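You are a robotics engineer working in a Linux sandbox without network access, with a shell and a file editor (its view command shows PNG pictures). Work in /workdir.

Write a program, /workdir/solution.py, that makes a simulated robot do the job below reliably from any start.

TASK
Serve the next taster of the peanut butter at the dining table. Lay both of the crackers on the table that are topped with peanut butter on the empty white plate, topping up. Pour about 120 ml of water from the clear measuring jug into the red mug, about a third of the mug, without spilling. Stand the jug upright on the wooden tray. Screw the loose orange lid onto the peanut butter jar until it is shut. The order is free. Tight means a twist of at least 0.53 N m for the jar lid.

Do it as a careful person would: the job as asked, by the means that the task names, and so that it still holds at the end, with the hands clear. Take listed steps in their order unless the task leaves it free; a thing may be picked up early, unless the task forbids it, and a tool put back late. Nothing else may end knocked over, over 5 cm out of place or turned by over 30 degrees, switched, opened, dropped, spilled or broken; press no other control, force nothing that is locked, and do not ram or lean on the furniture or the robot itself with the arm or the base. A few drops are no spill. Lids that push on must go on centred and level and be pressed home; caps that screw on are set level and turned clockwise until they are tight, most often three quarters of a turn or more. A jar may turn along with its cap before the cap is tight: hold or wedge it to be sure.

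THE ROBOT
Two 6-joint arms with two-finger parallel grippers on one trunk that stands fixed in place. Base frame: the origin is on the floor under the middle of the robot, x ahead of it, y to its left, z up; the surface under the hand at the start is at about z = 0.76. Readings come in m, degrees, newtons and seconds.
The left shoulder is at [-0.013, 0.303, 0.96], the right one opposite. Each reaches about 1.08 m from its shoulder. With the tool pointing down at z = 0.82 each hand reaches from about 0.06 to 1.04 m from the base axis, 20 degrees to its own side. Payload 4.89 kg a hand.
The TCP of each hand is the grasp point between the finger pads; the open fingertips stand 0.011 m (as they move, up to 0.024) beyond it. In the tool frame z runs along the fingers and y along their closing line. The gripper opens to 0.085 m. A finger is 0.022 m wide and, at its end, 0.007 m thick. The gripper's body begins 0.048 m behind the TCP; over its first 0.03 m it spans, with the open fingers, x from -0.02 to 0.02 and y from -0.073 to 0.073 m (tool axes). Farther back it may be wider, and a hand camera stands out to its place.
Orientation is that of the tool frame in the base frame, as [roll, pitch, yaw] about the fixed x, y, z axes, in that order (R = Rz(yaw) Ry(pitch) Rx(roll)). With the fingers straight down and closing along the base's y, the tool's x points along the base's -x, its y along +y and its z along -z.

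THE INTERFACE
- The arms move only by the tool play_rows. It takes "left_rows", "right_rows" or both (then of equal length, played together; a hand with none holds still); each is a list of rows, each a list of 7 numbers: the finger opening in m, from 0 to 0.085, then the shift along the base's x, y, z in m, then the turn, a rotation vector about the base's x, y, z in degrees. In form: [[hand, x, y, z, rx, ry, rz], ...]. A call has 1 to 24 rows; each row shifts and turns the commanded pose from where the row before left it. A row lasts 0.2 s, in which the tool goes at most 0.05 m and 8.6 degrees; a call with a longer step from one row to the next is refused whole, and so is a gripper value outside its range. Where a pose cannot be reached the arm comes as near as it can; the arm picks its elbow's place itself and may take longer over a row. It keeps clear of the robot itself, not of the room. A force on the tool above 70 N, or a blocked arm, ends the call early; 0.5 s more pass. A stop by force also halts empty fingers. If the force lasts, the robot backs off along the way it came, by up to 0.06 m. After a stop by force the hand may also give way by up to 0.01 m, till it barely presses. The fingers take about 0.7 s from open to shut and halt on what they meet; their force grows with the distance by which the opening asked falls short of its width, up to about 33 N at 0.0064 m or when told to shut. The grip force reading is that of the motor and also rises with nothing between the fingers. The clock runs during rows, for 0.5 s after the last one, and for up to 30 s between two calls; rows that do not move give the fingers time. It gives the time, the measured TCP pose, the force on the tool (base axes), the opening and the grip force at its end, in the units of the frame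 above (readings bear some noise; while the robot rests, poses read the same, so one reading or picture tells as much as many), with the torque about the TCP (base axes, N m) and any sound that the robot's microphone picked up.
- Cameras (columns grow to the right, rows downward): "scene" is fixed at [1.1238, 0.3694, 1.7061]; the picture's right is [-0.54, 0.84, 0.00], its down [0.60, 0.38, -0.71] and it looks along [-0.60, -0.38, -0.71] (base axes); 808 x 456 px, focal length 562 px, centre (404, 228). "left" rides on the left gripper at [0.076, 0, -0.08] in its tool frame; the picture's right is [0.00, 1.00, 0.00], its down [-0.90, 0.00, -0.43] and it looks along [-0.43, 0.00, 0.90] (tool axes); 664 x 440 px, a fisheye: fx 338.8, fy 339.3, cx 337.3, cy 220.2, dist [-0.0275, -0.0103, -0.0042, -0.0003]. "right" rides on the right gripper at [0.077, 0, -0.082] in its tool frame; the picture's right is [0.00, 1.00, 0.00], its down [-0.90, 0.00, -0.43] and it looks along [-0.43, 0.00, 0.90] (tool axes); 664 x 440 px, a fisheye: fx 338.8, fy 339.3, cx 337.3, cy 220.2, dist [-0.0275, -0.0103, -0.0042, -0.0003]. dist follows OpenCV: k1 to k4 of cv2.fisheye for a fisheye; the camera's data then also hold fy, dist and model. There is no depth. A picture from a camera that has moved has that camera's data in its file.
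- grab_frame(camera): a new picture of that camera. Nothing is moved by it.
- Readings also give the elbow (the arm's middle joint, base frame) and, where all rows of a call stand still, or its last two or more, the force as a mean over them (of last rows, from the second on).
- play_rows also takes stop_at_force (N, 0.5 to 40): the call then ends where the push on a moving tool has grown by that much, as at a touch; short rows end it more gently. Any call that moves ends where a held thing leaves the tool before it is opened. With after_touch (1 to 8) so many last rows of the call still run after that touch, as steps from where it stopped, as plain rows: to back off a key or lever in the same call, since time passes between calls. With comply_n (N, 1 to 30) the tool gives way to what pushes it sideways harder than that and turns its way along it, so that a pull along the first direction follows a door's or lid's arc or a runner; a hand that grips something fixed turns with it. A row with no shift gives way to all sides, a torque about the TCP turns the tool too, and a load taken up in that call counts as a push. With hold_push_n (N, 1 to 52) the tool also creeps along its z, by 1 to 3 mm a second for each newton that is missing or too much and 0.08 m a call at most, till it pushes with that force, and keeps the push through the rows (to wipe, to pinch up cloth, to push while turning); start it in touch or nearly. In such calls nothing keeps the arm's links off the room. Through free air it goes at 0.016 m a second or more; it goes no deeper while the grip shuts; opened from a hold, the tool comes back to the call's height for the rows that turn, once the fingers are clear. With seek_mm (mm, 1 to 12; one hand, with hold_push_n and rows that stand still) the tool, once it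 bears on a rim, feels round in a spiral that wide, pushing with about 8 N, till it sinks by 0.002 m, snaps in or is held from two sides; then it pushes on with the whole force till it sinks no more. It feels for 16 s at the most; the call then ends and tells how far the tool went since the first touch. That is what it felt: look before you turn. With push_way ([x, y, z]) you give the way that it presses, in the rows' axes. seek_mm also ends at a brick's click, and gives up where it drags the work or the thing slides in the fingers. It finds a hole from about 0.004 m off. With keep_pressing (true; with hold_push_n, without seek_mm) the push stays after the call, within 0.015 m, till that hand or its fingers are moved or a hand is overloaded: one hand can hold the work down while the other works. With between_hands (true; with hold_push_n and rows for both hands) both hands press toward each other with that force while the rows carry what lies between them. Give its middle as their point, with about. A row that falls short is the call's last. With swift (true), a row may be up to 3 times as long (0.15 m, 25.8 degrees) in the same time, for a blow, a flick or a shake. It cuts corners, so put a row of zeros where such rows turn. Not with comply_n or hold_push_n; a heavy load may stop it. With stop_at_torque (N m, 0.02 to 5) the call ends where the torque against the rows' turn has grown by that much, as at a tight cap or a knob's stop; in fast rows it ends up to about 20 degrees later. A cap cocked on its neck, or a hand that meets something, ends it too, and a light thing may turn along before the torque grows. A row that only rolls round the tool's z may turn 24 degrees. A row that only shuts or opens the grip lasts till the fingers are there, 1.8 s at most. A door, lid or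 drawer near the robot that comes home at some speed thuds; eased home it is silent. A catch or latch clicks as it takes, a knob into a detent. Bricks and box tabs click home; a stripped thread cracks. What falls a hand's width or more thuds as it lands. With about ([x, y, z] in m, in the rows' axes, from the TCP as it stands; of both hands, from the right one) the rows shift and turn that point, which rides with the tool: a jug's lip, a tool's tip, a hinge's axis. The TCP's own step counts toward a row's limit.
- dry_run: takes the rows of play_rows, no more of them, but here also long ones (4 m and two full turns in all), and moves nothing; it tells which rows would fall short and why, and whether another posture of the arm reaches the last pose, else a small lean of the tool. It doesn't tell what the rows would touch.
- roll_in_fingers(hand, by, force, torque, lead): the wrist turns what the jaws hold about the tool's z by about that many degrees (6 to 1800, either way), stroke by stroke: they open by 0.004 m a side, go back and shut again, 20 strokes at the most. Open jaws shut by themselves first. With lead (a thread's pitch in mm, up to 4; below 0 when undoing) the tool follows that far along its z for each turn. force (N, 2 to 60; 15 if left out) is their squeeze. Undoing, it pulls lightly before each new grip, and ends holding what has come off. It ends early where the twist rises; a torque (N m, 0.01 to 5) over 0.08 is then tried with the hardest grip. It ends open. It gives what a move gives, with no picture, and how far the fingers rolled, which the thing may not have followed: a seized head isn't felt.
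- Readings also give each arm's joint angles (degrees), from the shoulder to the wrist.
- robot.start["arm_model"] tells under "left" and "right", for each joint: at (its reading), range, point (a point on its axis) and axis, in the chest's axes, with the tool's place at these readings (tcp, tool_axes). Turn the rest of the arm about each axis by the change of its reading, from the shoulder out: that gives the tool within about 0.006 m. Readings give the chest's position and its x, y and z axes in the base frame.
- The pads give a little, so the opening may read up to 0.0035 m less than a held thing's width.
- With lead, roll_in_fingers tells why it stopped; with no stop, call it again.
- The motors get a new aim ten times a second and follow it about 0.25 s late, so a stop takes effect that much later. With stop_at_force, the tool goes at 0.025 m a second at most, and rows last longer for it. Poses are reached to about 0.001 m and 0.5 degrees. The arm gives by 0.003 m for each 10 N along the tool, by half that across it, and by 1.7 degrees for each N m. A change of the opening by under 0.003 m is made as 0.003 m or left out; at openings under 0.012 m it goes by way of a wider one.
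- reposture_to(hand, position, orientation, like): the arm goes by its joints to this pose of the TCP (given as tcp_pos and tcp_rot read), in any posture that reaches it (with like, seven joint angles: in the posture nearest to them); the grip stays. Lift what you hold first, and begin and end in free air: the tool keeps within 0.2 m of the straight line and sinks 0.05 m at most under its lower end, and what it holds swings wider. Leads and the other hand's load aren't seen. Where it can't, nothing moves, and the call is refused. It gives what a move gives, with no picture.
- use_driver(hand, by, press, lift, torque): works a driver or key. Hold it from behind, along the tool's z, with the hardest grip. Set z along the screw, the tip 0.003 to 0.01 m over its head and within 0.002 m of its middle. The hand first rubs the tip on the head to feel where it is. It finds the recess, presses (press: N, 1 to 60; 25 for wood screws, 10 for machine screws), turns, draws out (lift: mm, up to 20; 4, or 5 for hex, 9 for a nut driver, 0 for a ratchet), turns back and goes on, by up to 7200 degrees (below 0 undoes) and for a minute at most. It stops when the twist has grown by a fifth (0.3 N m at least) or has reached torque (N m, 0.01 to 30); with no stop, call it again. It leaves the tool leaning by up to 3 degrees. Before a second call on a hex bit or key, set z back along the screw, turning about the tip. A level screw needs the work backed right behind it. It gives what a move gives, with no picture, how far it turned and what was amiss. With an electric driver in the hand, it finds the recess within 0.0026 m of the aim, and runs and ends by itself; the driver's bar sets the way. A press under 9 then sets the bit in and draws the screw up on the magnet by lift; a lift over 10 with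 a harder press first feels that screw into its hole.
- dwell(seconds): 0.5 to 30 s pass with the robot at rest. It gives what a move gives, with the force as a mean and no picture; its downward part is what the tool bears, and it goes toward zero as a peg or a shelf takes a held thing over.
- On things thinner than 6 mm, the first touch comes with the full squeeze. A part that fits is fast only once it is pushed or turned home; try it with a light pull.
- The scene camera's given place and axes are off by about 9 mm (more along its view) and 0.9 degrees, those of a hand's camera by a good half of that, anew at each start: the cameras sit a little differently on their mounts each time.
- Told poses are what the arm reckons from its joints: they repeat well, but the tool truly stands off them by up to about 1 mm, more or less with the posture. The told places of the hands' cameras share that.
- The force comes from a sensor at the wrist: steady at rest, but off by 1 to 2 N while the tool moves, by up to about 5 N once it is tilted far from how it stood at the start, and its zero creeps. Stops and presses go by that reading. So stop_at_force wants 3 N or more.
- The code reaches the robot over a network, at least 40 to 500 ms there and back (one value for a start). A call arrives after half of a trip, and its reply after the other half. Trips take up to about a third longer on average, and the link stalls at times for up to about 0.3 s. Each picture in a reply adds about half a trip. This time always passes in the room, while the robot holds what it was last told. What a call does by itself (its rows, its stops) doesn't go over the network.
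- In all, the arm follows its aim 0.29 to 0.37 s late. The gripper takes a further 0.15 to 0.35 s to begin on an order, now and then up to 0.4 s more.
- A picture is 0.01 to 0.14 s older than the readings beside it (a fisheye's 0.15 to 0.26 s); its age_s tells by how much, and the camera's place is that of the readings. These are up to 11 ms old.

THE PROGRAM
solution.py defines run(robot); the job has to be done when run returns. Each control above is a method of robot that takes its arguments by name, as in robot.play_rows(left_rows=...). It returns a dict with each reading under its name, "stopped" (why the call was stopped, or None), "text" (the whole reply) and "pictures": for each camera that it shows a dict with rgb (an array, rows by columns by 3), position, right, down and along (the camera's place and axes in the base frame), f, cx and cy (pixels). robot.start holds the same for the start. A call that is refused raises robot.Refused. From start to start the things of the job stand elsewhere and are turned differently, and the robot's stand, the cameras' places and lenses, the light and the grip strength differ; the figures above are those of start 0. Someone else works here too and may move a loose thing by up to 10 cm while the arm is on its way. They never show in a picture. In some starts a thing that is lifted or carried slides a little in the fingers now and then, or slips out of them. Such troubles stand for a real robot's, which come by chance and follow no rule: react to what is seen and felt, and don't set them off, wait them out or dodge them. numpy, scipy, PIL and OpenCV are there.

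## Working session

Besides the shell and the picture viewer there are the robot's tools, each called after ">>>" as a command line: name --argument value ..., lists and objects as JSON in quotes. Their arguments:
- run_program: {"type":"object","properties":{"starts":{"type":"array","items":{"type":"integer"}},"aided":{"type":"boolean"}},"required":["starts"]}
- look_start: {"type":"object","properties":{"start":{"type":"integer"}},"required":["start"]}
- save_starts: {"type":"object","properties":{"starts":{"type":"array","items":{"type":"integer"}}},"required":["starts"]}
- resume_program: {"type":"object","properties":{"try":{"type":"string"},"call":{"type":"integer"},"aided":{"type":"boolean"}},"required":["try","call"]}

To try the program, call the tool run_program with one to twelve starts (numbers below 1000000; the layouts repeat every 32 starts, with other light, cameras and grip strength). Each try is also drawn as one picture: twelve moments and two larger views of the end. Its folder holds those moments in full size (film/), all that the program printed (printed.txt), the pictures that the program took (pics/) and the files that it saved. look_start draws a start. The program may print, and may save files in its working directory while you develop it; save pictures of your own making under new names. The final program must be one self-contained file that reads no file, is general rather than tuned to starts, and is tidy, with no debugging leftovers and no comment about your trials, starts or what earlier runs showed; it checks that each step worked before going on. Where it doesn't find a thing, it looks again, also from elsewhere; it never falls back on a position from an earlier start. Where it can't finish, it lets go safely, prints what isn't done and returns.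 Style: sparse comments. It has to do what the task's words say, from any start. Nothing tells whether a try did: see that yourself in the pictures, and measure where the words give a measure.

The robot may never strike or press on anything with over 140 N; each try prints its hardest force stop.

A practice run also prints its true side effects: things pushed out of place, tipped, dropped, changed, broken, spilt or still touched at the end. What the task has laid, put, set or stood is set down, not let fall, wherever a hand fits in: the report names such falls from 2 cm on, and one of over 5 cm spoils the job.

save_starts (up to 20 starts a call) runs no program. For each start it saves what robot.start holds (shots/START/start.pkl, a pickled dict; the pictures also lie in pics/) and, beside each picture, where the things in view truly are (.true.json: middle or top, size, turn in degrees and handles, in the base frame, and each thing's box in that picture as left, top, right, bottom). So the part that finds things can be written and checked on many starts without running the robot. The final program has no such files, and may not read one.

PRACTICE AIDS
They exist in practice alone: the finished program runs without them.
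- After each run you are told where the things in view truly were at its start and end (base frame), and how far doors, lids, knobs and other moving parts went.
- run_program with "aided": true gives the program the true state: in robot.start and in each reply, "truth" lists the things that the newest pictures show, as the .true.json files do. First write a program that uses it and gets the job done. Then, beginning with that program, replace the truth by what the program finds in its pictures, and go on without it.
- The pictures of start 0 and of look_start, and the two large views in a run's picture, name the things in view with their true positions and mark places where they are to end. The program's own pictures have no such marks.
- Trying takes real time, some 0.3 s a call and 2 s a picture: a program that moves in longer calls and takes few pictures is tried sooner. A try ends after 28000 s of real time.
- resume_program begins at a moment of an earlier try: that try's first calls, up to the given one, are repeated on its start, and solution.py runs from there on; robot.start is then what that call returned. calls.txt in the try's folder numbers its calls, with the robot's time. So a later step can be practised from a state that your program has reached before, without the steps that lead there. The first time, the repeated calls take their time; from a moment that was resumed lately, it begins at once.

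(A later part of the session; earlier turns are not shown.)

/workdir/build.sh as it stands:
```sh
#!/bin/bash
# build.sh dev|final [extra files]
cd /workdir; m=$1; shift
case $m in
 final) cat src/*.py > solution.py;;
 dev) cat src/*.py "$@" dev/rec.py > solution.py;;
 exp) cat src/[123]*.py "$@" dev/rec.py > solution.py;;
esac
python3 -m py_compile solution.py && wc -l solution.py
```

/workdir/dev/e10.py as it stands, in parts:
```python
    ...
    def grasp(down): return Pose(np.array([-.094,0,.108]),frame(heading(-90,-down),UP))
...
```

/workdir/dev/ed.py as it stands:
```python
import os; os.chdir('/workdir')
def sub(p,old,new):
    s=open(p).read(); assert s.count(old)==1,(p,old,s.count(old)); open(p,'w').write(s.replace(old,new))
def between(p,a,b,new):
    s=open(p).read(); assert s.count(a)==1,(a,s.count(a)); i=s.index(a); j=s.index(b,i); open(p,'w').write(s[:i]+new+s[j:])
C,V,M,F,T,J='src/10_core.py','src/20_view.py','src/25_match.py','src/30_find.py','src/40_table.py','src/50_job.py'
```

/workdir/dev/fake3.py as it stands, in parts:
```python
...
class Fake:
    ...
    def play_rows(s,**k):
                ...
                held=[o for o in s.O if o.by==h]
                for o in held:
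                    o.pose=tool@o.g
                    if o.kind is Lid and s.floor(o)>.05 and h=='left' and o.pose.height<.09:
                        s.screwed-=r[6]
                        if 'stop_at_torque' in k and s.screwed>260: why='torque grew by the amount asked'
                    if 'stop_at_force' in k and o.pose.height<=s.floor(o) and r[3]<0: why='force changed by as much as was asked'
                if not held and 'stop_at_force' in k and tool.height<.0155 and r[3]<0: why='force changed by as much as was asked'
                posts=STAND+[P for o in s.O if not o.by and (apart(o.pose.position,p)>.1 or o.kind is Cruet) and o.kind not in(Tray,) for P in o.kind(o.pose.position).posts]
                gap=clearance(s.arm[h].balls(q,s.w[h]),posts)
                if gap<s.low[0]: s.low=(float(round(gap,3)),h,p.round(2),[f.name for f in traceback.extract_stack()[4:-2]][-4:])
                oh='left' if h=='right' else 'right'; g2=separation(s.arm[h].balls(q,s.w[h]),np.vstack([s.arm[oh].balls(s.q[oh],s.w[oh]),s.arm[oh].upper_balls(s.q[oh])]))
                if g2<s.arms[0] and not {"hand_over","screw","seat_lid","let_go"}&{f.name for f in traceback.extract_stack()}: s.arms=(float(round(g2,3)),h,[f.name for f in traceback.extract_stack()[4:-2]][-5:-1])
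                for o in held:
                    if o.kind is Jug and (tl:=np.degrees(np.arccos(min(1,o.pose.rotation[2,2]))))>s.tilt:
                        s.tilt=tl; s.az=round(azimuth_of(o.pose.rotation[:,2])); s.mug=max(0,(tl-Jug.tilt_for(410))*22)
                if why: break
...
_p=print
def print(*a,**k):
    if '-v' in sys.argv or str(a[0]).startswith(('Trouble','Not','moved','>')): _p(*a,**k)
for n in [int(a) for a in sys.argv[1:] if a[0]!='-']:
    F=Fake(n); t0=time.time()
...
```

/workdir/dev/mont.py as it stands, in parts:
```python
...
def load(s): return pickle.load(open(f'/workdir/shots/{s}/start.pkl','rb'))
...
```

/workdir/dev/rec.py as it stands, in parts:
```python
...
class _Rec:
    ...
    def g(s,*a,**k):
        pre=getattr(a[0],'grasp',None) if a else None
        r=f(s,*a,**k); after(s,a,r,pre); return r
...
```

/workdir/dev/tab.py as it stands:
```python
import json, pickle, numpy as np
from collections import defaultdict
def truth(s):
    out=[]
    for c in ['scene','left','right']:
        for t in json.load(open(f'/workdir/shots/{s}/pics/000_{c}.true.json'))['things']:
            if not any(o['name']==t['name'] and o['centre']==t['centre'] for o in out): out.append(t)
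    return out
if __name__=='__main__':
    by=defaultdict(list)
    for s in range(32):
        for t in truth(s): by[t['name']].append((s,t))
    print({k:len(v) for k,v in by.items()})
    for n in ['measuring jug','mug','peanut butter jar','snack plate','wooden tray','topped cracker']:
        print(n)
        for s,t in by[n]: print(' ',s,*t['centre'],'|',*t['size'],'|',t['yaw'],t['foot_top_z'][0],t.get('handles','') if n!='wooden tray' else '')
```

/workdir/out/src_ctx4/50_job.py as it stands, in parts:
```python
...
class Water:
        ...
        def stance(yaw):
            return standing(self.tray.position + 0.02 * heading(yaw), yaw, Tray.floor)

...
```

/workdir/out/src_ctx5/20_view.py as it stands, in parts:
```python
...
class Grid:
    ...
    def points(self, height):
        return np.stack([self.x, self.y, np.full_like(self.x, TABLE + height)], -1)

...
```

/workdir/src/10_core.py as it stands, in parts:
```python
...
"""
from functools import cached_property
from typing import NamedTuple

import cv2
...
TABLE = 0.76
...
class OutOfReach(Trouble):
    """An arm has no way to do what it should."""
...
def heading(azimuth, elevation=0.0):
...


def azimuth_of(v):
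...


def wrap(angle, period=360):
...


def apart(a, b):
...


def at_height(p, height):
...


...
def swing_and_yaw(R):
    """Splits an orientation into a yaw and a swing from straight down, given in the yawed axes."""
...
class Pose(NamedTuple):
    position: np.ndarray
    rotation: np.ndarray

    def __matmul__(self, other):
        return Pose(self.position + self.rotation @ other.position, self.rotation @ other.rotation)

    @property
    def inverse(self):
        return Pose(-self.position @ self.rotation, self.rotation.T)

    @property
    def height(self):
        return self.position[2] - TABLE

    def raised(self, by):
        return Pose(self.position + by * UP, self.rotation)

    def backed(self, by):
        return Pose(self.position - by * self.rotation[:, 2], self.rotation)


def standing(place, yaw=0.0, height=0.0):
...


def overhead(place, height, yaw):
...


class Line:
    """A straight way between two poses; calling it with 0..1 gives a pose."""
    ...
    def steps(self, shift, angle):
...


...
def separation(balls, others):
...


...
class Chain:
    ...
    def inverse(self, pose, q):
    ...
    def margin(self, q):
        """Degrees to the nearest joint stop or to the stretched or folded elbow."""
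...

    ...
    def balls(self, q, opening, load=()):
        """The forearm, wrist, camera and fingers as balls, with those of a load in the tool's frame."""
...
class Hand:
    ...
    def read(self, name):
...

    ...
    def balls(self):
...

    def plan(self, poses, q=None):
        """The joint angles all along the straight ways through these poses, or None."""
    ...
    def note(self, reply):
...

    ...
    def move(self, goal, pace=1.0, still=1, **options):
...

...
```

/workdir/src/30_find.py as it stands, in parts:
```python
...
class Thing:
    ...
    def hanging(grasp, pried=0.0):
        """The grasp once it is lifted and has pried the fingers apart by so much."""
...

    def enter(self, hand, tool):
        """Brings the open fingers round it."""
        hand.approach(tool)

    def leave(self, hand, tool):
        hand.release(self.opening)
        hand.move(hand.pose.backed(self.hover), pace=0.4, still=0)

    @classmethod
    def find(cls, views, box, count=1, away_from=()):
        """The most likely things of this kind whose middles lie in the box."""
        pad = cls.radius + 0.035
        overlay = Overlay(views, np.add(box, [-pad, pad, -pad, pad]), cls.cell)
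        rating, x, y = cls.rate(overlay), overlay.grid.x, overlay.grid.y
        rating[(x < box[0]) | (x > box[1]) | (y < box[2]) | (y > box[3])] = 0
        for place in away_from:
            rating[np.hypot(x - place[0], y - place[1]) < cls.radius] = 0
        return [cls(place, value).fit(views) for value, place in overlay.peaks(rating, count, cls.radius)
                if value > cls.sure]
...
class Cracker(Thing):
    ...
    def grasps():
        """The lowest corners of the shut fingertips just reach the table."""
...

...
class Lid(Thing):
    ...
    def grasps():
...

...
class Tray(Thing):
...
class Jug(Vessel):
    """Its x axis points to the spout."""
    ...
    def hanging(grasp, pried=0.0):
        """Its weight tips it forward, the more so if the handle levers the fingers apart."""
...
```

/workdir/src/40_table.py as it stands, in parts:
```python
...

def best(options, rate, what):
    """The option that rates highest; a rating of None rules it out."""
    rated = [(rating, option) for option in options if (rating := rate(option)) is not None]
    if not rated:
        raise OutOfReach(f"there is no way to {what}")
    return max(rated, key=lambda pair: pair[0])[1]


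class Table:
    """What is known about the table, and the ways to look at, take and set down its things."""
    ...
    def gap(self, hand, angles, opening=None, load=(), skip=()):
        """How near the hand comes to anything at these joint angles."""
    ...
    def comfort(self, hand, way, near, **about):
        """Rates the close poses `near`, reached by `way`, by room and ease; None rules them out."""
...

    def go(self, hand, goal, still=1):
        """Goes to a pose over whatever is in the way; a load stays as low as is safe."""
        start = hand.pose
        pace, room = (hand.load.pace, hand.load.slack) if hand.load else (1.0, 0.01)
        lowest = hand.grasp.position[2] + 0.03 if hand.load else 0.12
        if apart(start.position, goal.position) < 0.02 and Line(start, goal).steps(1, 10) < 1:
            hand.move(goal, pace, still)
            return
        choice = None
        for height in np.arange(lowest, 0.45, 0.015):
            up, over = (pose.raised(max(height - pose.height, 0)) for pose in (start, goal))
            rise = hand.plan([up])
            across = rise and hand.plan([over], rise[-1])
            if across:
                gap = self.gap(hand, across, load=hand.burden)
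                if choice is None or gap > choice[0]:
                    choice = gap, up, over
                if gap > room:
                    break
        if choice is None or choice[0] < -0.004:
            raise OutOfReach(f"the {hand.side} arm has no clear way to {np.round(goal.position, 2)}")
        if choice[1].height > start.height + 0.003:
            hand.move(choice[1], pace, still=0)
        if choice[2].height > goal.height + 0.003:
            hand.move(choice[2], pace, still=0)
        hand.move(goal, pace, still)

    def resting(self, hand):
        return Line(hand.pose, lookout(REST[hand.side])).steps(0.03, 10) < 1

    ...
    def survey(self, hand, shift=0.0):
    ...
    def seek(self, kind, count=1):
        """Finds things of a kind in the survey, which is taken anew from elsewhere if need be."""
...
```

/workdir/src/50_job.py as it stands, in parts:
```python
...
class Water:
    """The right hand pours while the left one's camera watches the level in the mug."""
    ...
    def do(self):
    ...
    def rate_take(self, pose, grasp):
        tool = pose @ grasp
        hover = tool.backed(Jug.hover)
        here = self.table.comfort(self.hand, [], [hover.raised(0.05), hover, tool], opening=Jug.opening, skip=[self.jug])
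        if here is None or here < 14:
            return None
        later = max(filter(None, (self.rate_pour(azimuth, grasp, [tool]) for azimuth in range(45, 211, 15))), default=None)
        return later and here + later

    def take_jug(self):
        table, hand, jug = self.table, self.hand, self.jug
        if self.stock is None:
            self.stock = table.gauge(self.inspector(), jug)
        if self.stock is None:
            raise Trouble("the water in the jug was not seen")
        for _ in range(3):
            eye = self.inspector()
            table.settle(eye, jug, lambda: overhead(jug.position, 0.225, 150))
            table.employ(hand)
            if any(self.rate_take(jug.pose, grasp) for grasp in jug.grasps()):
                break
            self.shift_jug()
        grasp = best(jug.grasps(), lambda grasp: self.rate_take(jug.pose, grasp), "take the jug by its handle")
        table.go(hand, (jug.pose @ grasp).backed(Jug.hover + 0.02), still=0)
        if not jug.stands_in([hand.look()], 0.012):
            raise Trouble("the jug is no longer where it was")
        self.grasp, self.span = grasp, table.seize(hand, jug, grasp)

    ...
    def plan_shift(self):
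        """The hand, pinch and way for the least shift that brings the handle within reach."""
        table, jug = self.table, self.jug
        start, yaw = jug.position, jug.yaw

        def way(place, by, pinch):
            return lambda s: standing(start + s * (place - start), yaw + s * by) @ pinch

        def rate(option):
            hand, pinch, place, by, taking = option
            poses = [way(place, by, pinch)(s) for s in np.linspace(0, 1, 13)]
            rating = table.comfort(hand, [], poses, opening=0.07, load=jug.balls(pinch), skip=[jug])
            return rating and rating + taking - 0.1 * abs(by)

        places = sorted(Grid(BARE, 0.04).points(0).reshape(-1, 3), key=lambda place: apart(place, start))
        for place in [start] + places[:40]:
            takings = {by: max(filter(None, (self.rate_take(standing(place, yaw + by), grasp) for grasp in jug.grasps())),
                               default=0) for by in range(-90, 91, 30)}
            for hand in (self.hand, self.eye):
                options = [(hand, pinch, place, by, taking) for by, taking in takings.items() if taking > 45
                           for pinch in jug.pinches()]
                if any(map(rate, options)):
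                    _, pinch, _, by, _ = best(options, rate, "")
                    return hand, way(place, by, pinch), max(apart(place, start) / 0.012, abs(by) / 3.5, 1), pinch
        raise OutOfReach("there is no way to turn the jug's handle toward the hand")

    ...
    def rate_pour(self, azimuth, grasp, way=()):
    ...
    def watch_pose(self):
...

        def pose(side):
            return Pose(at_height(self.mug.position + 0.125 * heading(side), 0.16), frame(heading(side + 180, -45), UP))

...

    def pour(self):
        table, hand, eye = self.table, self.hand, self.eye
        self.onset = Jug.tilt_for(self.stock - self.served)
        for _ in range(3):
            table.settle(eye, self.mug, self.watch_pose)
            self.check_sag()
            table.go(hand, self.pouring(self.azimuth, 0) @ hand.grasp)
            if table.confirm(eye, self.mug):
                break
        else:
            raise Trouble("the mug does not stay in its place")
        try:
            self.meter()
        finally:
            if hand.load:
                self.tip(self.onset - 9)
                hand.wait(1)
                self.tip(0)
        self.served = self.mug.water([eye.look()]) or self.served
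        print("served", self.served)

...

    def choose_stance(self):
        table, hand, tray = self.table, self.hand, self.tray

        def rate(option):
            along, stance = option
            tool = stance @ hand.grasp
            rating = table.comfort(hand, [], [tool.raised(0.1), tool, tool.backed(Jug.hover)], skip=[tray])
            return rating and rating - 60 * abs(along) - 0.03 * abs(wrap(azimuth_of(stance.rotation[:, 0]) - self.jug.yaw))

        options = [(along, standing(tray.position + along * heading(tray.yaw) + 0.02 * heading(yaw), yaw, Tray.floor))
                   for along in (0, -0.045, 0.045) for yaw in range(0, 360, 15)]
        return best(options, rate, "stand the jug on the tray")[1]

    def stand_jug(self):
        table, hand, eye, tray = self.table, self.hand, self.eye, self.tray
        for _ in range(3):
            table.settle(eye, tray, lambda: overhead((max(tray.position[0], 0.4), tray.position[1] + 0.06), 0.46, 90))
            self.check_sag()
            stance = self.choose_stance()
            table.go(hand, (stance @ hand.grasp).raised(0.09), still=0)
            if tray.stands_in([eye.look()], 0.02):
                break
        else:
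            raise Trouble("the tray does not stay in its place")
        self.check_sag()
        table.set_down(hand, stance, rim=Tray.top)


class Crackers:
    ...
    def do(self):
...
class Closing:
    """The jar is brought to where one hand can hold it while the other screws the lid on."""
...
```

```bash
cd /workdir && cat > /tmp/p3.py <<'E'
exec(open('/workdir/dev/ed.py').read())
between(J,'''        def pose(side):
            return Pose(at_height(self.mug.position + 0.125''','''    def pour(self):''','''        def pose(side, spin):
            return overhead(self.mug.position + 0.125 * heading(side) - 0.076 * heading(side + spin), 0.19, side + spin)

        def rate(option):
            angles = eye.plan([pose(*option)])
            if angles and (room := separation(eye.chain.balls(angles[-1], eye.opening), swept)) > 0.015:
                rating = table.comfort(eye, [], [pose(*option)])
                return rating and rating + 400 * min(room, 0.06) - 0.1 * abs(option[0] - self.azimuth)

        return pose(*best([(side, spin) for side in range(15, 211, 15) for spin in (-70, 70)], rate, "watch the mug"))

''')
sub(F,'''    @classmethod
    def rate(cls, overlay):
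        sides = np.max(''','''    @property
    def posts(self):
        discs = [(x, 0, 0.135) for x in (-0.045, 0.045)] + [(x, y, 0.058) for x in (-0.13, 0.13) for y in (-0.085, 0.085)]
        return [(*(self.position + self.pose.rotation @ [x, y, 0])[:2], radius, TABLE + self.top) for x, y, radius in discs]

    @classmethod
    def rate(cls, overlay):
        sides = np.max(''')
sub(J,'''(self.rate_pour(azimuth, grasp, [tool]) for azimuth in range(45, 211, 15))), default=None)''','''(self.rate_pour(azimuth, Jug.hanging(grasp), [tool]) for azimuth in range(45, 211, 15))), default=None)''')
s=open('dev/fake3.py').read()
s=s.replace("(apart(o.pose.position,p)>.1 or","(apart(o.pose.position,p)>.115 or")
s=s.replace("for n in [int(a)","_wp=Water.watch_pose\ndef wp(s):\n    r=_wp(s); d=r.position+.076*r.rotation[:,0]-s.mug.position; F.note.append(f'w{azimuth_of(d):.0f}'); return r\nWater.watch_pose=wp\nfor n in [int(a)")
open('dev/fake3.py','w').write(s)
E
python3 /tmp/p3.py && cat > dev/all.sh <<'E'
cd /workdir; (python3 dev/fake3.py $(seq 0 15) "$@" > /tmp/f1.txt 2>&1 & python3 dev/fake3.py $(seq 16 31) "$@" > /tmp/f2.txt 2>&1; wait; cat /tmp/f1.txt /tmp/f2.txt | sed -e 's/time [0-9]* calls [0-9]* pics [0-9]* cpu [0-9]* jar 0.0 0//' -e "s/[]',[]//g" | cut -c1-150)
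E
bash dev/all.sh
```

```text
Trouble: the left arm has no clear way to 0.4  0.44 1.22
> 0  E-r148 w135 >76 E+r-105 >164 pour 165 121 gap 0.015 take_jug arms 0.067 right pour meter tip
> 1  E+r-95 w105 >149 pour 105 121 gap 0.016 take_jug arms 0.031 left gauge looks go move
> 2  E-r149 w-165 >106 pour -165 121 gap 0.015 take_jug arms 0.032 left gauge looks go move
> 3  E+r172 w90 >149 pour 90 121 gap 0.016 take_jug arms 0.076 right stand_jug go move
> 4  Al16 >76 E+r166 w105 >164 pour 105 121 gap 0.015 take_jug arms 0.023 left take_jug shift_jug go move
> 5  E-r-169 w180 >106 pour 180 121 gap 0.015 take_jug arms 0.095 right pour meter tip
> 6  E-r-153 w-165 >106 pour -165 121 gap 0.008 enter arms 0.074 right pour go move
> 7  E+r-93 w90 >149 pour 90 121 gap 0.013 take_jug arms 0.095 right pour meter tip
> 8  E-r-178 w165 >121 pour 165 121 gap 0.006 stand_jug arms 0.095 right pour meter tip
> 9  E-r-122 w-165 >106 pour 180 121 gap 0.006 enter arms 0.013 left pour settle go move
Trouble: the left arm has no clear way to 0.4  0.5  1.22
> 10  E+r-79 w105 >-166 E+r-165 >149 pour 105 121 gap 0.016 take_jug arms 0.063 left pour settle go move
> 11  E-r-99 w165 >121 pour 165 121 gap 0.016 take_jug arms 0.095 right pour meter tip
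> 12  Ar-90 >-120 E-r150 w180 >121 pour -180 121 gap 0.005 shift_jug arms 0.095 right pour meter tip
> 13  E-r-70 w90 >106 pour -165 121 gap 0.002 enter arms 0.004 right pour go move
> 14  E+r-179 w45 >134 pour 60 121 gap 0.015 take_jug arms 0.092 right pour meter tip
> 15  E-r-176 w165 >136 pour 165 121 gap 0.015 take_jug arms 0.094 right stand_jug go move
> 16  E-r139 w-165 >121 pour -165 121 gap 0.016 take_jug arms 0.049 left gauge looks go move
> 17  E+r-71 w120 >149 pour 90 121 gap 0.016 take_jug arms 0.016 right take_jug go move
> 18  E-r-166 w-165 >106 pour -165 121 gap 0.015 take_jug arms 0.095 right pour meter tip
> 19  E+r-88 w90 >149 pour 105 121 gap 0.009 enter arms -0.015 left pour settle go move
> 20  E-r174 w-165 >121 pour -165 121 gap 0.015 take_jug arms 0.095 right pour meter tip
Trouble: the left arm has no clear way to 0.4  0.54 1.22
Trouble: there is no way to stand the jug on the tray
Trouble: there is no way to stand the jug on the tray
Trouble: there is no way to stand the jug on the tray
Not done: water: there is no way to stand the jug on the tray
> 21  E-r179 w150 >91 E+r-90 >-91 E+r-90 >-91 E+r-90 >-91 pour 180 121 gap 0.015 take_jug arms 0.067 right pour meter tip
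> 22  E-r146 w-165 >121 pour -165 121 gap 0.015 take_jug arms 0.095 right pour meter tip
> 23  E-r-172 w165 >121 pour 165 121 gap 0.015 take_jug arms 0.095 right pour meter tip
> 24  E+r-133 w105 >164 pour 105 121 gap 0.016 take_jug arms 0.007 left take_jug settle go move
> 25  E-r-75 w165 >136 pour 165 121 gap 0.01 enter arms 0.076 right pour go move
> 26  E-r120 w-165 >106 pour -165 121 gap 0.016 take_jug arms 0.095 right pour meter tip
> 27  E-r-179 w180 >106 pour 180 121 gap 0.015 take_jug arms 0.095 right pour meter tip
> 28  E+r169 w135 >149 pour 75 121 gap 0.016 take_jug arms 0.085 right pour meter tip
> 29  E+r-167 w90 >149 pour 90 121 gap 0.015 take_jug arms 0.095 right pour meter tip
> 30  E-r156 w180 >121 pour 180 121 gap 0.015 take_jug arms 0.095 right pour meter tip
> 31  E-r-143 w180 >106 pour 180 121 gap 0.016 take_jug arms 0.095 right pour meter tip
```

```bash
cd /workdir && cat > /tmp/d2.py <<'E'
import sys
src=open('/workdir/dev/fake3.py').read().split("for n in [int(a)")[0]
exec(src)
n=int(sys.argv[1])
old=Table.go
def go(s,h,goal,still=1):
    try: old(s,h,goal,still)
    except OutOfReach:
        _p('start',h.pose.position,h.yaw,h.joints,'goal',goal.position,swing_and_yaw(goal.rotation)[1])
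        for far in(False,True):
            L=Line(h.pose.raised(.25),goal,far); q=h.joints
            for t in np.linspace(0,1,8):
                q=h.chain.inverse(L(t),q); _p('  ',q,round(h.chain.margin(q)),round(apart(L(t).position,h.chain.points[0]),2),round(s.gap(h,[q]),3))
        raise SystemExit
Table.go=go
F=Fake(n)
t=Table(F); t.views=t.survey(t.right)+t.survey(t.left); t.seek(Cruet); w=Water(t); Closing(t); Crackers(t); w.do()
E
python3 /tmp/d2.py 0 2>&1 | tail -22 | cut -c1-170; python3 /tmp/d2.py 10 2>&1 | tail -18| cut -c1-170; python3 - <<'E'
import sys; sys.path.insert(0,'/workdir/dev')
from tab import truth
for n in range(32):
    T=truth(n); g=lambda nm:[t for t in T if t['name']==nm and not(nm=='mug' and t['centre'][0]>.6)][0]
    print(n,*[(g(k)['centre'][:2],g(k)['yaw']) for k in('wooden tray','mug','measuring jug')])
E
```

```text
start [0.151 0.147 0.95 ] 65.00000280594105 [ 43.925 -30.113 140.35  110.248  90.003 -71.066] goal [0.4   0.436 1.22 ] 90.0
   [ 43.889 -31.047 103.559  72.523  90.003 -71.103] 37 0.29 0.075
   [ 30.898 -34.512 104.439  69.937  90.003 -80.521] 37 0.26 0.12
   [ 17.218 -36.497 104.641  68.155  90.003 -90.63 ] 36 0.25 0.148
   [  4.296 -36.722 104.261  67.549  90.003 -99.982] 37 0.25 0.18
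   [  -6.599  -35.153  103.318   68.175   90.003 -107.304] 38 0.26 0.218
   [ -15.033  -32.033  101.752   69.73    90.003 -112.168] 39 0.28 0.261
   [ -21.292  -27.737   99.469   71.743   90.003 -114.855] 42 0.31 0.277
   [ -25.905  -22.622   96.384   73.773   90.003 -115.897] 45 0.34 0.298
   [ 43.889 -31.047 103.559  72.523  90.003 -71.103] 37 0.29 0.075
   [  30.921  -34.498  104.431   69.944   90.003 -131.928] 37 0.26 0.12
   [  17.245  -36.484  104.631   68.158   90.004 -193.46 ] -18 0.25 0.148
   [   4.308  -36.718  104.251   67.544   90.003 -254.254] -79 0.25 0.18
   [  -6.605  -35.158  103.312   68.164   90.003 -313.025] -138 0.26 0.218
   [ -15.047  -32.041  101.751   69.72    90.003 -369.324] -194 0.28 0.261
   [ -21.357  -27.768   99.497   71.74    90.005 -423.49 ] -248 0.31 0.277
   [ -25.938  -22.633   96.406   73.785   90.004 -475.928] -301 0.34 0.298
start [0.162 0.16  0.95 ] 35.00000280593784 [  39.965  -32.044  141.12   109.085   89.998 -105.041] goal [0.404 0.505 1.22 ] 90.0
   [  40.004  -32.294  104.022   71.737   89.999 -105.002] 37 0.28 0.092
   [  24.859  -36.469  105.041   68.581   89.999 -112.289] 36 0.25 0.133
   [   8.673  -38.771  105.248   66.487   89.999 -120.618] 36 0.24 0.164
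   [  -6.192  -38.762  104.795   66.042   89.998 -127.627] 36 0.23 0.2
   [ -17.908  -36.453  103.693   67.248   89.998 -131.485] 37 0.25 0.245
   [ -26.272  -32.3    101.818   69.527   89.998 -131.992] 39 0.28 0.26
   [ -32.051  -26.882   99.023   72.15    89.998 -129.914] 42 0.31 0.28
   [ -36.096  -20.666   95.203   74.546   89.998 -126.102] 46 0.35 0.313
   [  40.004  -32.294  104.022   71.737   89.999 -105.002] 37 0.28 0.092
   [  24.892  -36.45   105.031   68.59    89.999 -163.685] 11 0.25 0.133
   [   8.694  -38.757  105.235   66.488   89.999 -223.455] -48 0.24 0.164
   [  -6.215  -38.758  104.779   66.031   89.999 -281.935] -107 0.23 0.2
   [ -17.942  -36.45   103.679   67.238   89.999 -337.234] -162 0.25 0.245
   [ -26.288  -32.297  101.81    69.523   89.999 -389.151] -214 0.28 0.26
   [ -32.082  -26.892   99.04    72.157   89.999 -438.516] -264 0.31 0.28
   [ -36.109  -20.667   95.215   74.557   89.999 -486.114] -311 0.35 0.313
0 ([0.335, 0.376], -95.0) ([0.263, 0.11], -115.0) ([0.404, -0.119], 58.0)
1 ([0.424, 0.364], -39.0) ([0.331, 0.076], -165.0) ([0.337, -0.333], -5.0)
2 ([0.438, 0.353], -95.0) ([0.301, 0.04], 31.0) ([0.327, -0.265], 59.0)
3 ([0.349, 0.417], -177.0) ([0.323, 0.181], 131.0) ([0.372, -0.156], -98.0)
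4 ([0.369, 0.327], -169.0) ([0.273, 0.074], 144.0) ([0.342, -0.287], -164.0)
5 ([0.451, 0.334], -6.0) ([0.377, 0.124], -15.0) ([0.413, -0.218], 101.0)
6 ([0.434, 0.419], -43.0) ([0.31, -0.004], -131.0) ([0.324, -0.214], 117.0)
7 ([0.426, 0.371], 158.0) ([0.347, 0.114], -80.0) ([0.341, -0.149], -3.0)
8 ([0.397, 0.439], 169.0) ([0.434, 0.198], -107.0) ([0.424, -0.077], 92.0)
9 ([0.363, 0.343], 171.0) ([0.26, 0.081], -57.0) ([0.281, -0.103], 148.0)
10 ([0.404, 0.445], -10.0) ([0.275, 0.087], 13.0) ([0.401, -0.059], 11.0)
11 ([0.423, 0.435], -179.0) ([0.401, 0.148], 129.0) ([0.37, -0.316], 171.0)
12 ([0.418, 0.39], 170.0) ([0.435, 0.068], 116.0) ([0.489, -0.12], 90.0)
13 ([0.44, 0.43], 91.0) ([0.336, 0.119], 29.0) ([0.387, -0.126], -160.0)
14 ([0.491, 0.477], -112.0) ([0.405, 0.191], -95.0) ([0.447, -0.183], -89.0)
15 ([0.407, 0.444], -170.0) ([0.437, 0.097], -121.0) ([0.38, -0.211], 94.0)
16 ([0.395, 0.381], 96.0) ([0.437, -0.013], -6.0) ([0.35, -0.31], 49.0)
17 ([0.376, 0.484], 90.0) ([0.33, 0.179], 117.0) ([0.274, -0.085], 19.0)
18 ([0.412, 0.356], -15.0) ([0.311, 0.069], 98.0) ([0.377, -0.162], 104.0)
19 ([0.411, 0.424], 110.0) ([0.313, 0.018], 168.0) ([0.272, -0.19], 2.0)
20 ([0.41, 0.339], 127.0) ([0.311, -0.008], 143.0) ([0.39, -0.29], 84.0)
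21 ([0.361, 0.476], -104.0) ([0.299, 0.155], -65.0) ([0.312, -0.064], 89.0)
22 ([0.385, 0.437], -177.0) ([0.312, 0.055], 179.0) ([0.357, -0.119], 56.0)
23 ([0.413, 0.411], 81.0) ([0.365, 0.15], -172.0) ([0.356, -0.274], 98.0)
24 ([0.304, 0.34], -93.0) ([0.367, 0.053], -177.0) ([0.299, -0.372], -43.0)
25 ([0.42, 0.425], 31.0) ([0.411, 0.156], -93.0) ([0.447, -0.144], -165.0)
26 ([0.409, 0.324], 176.0) ([0.307, 0.037], -14.0) ([0.296, -0.183], 30.0)
27 ([0.488, 0.39], -90.0) ([0.367, 0.094], -70.0) ([0.438, -0.17], 91.0)
28 ([0.438, 0.39], -126.0) ([0.441, 0.076], -113.0) ([0.433, -0.145], -101.0)
29 ([0.391, 0.39], 18.0) ([0.438, 0.08], 131.0) ([0.325, -0.259], -77.0)
30 ([0.431, 0.44], -167.0) ([0.434, 0.059], 112.0) ([0.344, -0.223], 66.0)
31 ([0.475, 0.441], -82.0) ([0.383, 0.161], -61.0) ([0.377, -0.183], 127.0)
```

```bash
cd /workdir && cat > /tmp/p4.py <<'E'
exec(open('/workdir/dev/ed.py').read())
between(T,'''    def go(self, hand, goal, still=1):''','''    def resting''','''    def way(self, hand, goal):
        """The gap left on the way up, across and down to a pose, and that way. A load stays as low as is safe."""
        start, other = hand.pose, self.other(hand).balls
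        lowest, room = (hand.grasp.position[2] + 0.03, hand.load.slack) if hand.load else (0.12, 0.01)
        outward = heading(azimuth_of((start.position + goal.position) / 2 - hand.chain.points[0]))
        choice = -1.0, []
        for bow, height in product((0, 0.12), np.arange(lowest, 0.45, 0.015)):
            up, over = (pose.raised(max(height - pose.height, 0)) for pose in (start, goal))
            bend = [Pose((up.position + over.position) / 2 + bow * outward, up.rotation)] if bow else []
            rise = hand.plan([up])
            across = rise and hand.plan([*bend, over], rise[-1])
            descent = across and hand.plan([goal], across[-1])
            if descent:
                ends = np.vstack([hand.chain.balls(q, hand.opening, hand.burden) for q in rise[1:] + descent])
                gap = min(self.gap(hand, across, load=hand.burden), separation(ends, other))
                if gap > choice[0] + 0.001:
                    choice = gap, [up] * (up.height > start.height + 0.003) + bend + [over] * (over.height > goal.height + 0.003)
                if gap > room:
                    break
        return choice

    def go(self, hand, goal, still=1):
        """Goes to a pose over whatever is in the way."""
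        pace = hand.load.pace if hand.load else 1.0
        if apart(hand.pose.position, goal.position) > 0.02 or Line(hand.pose, goal).steps(1, 10) > 1:
            gap, way = self.way(hand, goal)
            if gap < -0.004:
                raise OutOfReach(f"the {hand.side} arm has no clear way to {np.round(goal.position, 2)}")
            for pose in way:
                hand.move(pose, pace, still=0)
        hand.move(goal, pace, still)

''')
sub(T,'[up] * (up.height > start.height + 0.003) + bend + [over] * (over.height > goal.height + 0.003)','[up] * int(up.height > start.height + 0.003) + bend + [over] * int(over.height > goal.height + 0.003)')
sub(C,'from functools import cached_property\n','from functools import cached_property\nfrom itertools import product\n')
between(J,'''        def rate(option):
            angles = eye.plan([pose(*option)])''','''    def pour(self):''','''        def rate(option):
            look = pose(*option)
            angles = eye.plan([look])
            if angles and (room := separation(eye.chain.balls(angles[-1], eye.opening), swept)) > 0.015:
                rating = table.comfort(eye, [], [look])
                return rating and (rating + 400 * min(room, 0.06) - 0.1 * abs(option[0] - self.azimuth)
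                                   + 150 * min(look.position[0], 0.3) + 1000 * min(table.way(eye, look)[0], 0.01))

        return pose(*best(product(range(15, 211, 15), (-70, 70)), rate, "watch the mug"))

''')
between(J,'''        later = max(filter(None, (self.rate_pour''','''    def take_jug''','''        held = Jug.hanging(grasp)
        pouring = highest(self.rate_pour(azimuth, held, [tool]) for azimuth in range(45, 211, 15))
        return pouring and self.can_stand(held, tool) and here + pouring

    def can_stand(self, grasp, tool):
        return any(self.rate_stance(stance, grasp, [tool]) for stance in self.stances()) or None

''')
sub(J,'''            takings = {by: max(filter(None, (self.rate_take(standing(place, yaw + by), grasp) for grasp in jug.grasps())),
                               default=0) for by in range(-90, 91, 30)}''','''            takings = {by: highest(self.rate_take(standing(place, yaw + by), grasp) for grasp in jug.grasps()) or 0
                       for by in range(-90, 91, 30)}''')
sub(T,'''def best(options, rate, what):''','''def highest(ratings):
    return max((rating for rating in ratings if rating is not None), default=None)


def best(options, rate, what):''')
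between(J,'''    def choose_stance(self):''','''    def stand_jug''','''    def stances(self):
        tray = self.tray
        return [standing(tray.position + along * heading(tray.yaw) + 0.02 * heading(yaw), yaw, Tray.floor)
                for along in (0, -0.045, 0.045) for yaw in range(0, 360, 15)]

    def rate_stance(self, stance, grasp, way=()):
        tool = stance @ grasp
        rating = self.table.comfort(self.hand, way, [tool.raised(0.1), tool, tool.backed(Jug.hover)], skip=[self.tray])
        return rating and (rating - 150 * apart(stance.position, self.tray.position)
                           - 0.03 * abs(wrap(azimuth_of(stance.rotation[:, 0]) - self.jug.yaw)))

''')
sub(J,'''            stance = self.choose_stance()
''','''            stance = best(self.stances(), lambda stance: self.rate_stance(stance, hand.grasp), "stand the jug on the tray")
''')
E
python3 /tmp/p4.py && sed -i 's/ cpu \[0-9\]\* jar 0.0 0\/\//\/\/'"'"' -e '"'"'s\/ jar 0.0 0\/\//' dev/all.sh && cat dev/all.sh && time bash dev/all.sh
```

```text
cd /workdir; (python3 dev/fake3.py $(seq 0 15) "$@" > /tmp/f1.txt 2>&1 & python3 dev/fake3.py $(seq 16 31) "$@" > /tmp/f2.txt 2>&1; wait; cat /tmp/f1.txt /tmp/f2.txt | sed -e 's/time [0-9]* calls [0-9]* pics [0-9]*//' -e 's/ jar 0.0 0//' -e "s/[]',[]//g" | cut -c1-150)
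> 0  cpu 12 E-r148 w135 >121 pour 165 121 gap 0.015 take_jug arms 0.095 right pour meter tip
> 1  cpu 10 E+r-95 w90 >149 pour 105 121 gap 0.016 take_jug arms 0.031 left gauge looks go move
> 2  cpu 10 E-r149 w-165 >106 pour -165 121 gap 0.015 take_jug arms 0.032 left gauge looks go move
> 3  cpu 8 E+r172 w135 >149 pour 90 121 gap 0.016 take_jug arms 0.076 right stand_jug go move
> 4  cpu 10 Al16 >76 E+r166 w120 >164 pour 105 121 gap 0.015 take_jug arms 0.023 left take_jug shift_jug go move
> 5  cpu 10 E-r-169 w180 >106 pour 180 121 gap 0.015 take_jug arms 0.095 right pour meter tip
> 6  cpu 9 E-r-153 w-165 >106 pour -165 121 gap 0.008 enter arms 0.074 right pour go move
> 7  cpu 9 E+r-93 w75 >149 pour 90 121 gap 0.013 take_jug arms 0.092 right pour meter tip
> 8  cpu 10 E-r-178 w165 >121 pour 165 121 gap 0.006 stand_jug arms 0.095 right pour meter tip
> 9  cpu 11 E-r-122 w-165 >106 pour 180 121 gap 0.006 enter arms 0.013 left pour settle go move
> 10  cpu 12 E-r101 w135 >106 pour -150 121 gap 0.016 take_jug arms 0.086 left stand_jug settle go move
> 11  cpu 10 E-r-99 w165 >121 pour 165 121 gap 0.016 take_jug arms 0.095 right pour meter tip
> 12  cpu 14 Ar-90 >-120 E-r150 w180 >121 pour -180 121 gap 0.005 shift_jug arms 0.095 right pour meter tip
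> 13  cpu 11 E-r-70 w90 >106 pour -165 121 gap 0.002 enter arms 0.004 right pour go move
> 14  cpu 9 E+r-179 w45 >134 pour 60 121 gap 0.015 take_jug arms 0.092 right pour meter tip
> 15  cpu 9 E-r-176 w165 >121 pour 165 121 gap 0.015 take_jug arms 0.095 right pour meter tip
> 16  cpu 11 E-r139 w-165 >121 pour -165 121 gap 0.016 take_jug arms 0.049 left gauge looks go move
> 17  cpu 11 E-r109 w180 >121 pour 180 121 gap 0.016 take_jug arms 0.095 right pour meter tip
> 18  cpu 9 E-r-166 w-165 >106 pour -165 121 gap 0.015 take_jug arms 0.095 right pour meter tip
> 19  cpu 10 E+r-88 w90 >149 pour 105 121 gap 0.009 enter arms -0.002 left pour settle go move
> 20  cpu 9 E-r174 w-165 >121 pour -165 121 gap 0.015 take_jug arms 0.095 right pour meter tip
> 21  cpu 9 E-r179 w60 >106 pour 180 121 gap 0.015 take_jug arms 0.078 right pour meter tip
> 22  cpu 10 E-r146 w-165 >121 pour -165 121 gap 0.015 take_jug arms 0.095 right pour meter tip
> 23  cpu 9 E-r-172 w165 >121 pour 165 121 gap 0.015 take_jug arms 0.095 right pour meter tip
> 24  cpu 9 E+r-133 w105 >164 pour 105 121 gap 0.016 take_jug arms 0.007 left take_jug settle go move
> 25  cpu 12 E+r105 w135 >134 pour 75 121 gap 0.016 take_jug arms 0.085 right pour meter tip
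> 26  cpu 10 E-r120 w-165 >106 pour -165 121 gap 0.016 take_jug arms 0.095 right pour meter tip
> 27  cpu 9 E-r-179 w180 >106 pour 180 121 gap 0.015 take_jug arms 0.095 right pour meter tip
> 28  cpu 9 E+r169 w135 >149 pour 75 121 gap 0.016 take_jug arms 0.085 right pour meter tip
> 29  cpu 9 E+r-167 w90 >149 pour 90 121 gap 0.015 take_jug arms 0.095 right pour meter tip
> 30  cpu 9 E-r156 w180 >121 pour 180 121 gap 0.015 take_jug arms 0.095 right pour meter tip
> 31  cpu 10 E-r-143 w180 >106 pour 180 121 gap 0.016 take_jug arms 0.095 right pour meter tip
real	2m44.820s
user	5m15.639s
sys	0m2.092s
```

```bash
cd /workdir && ./build.sh dev
```

```text
1780 solution.py
```

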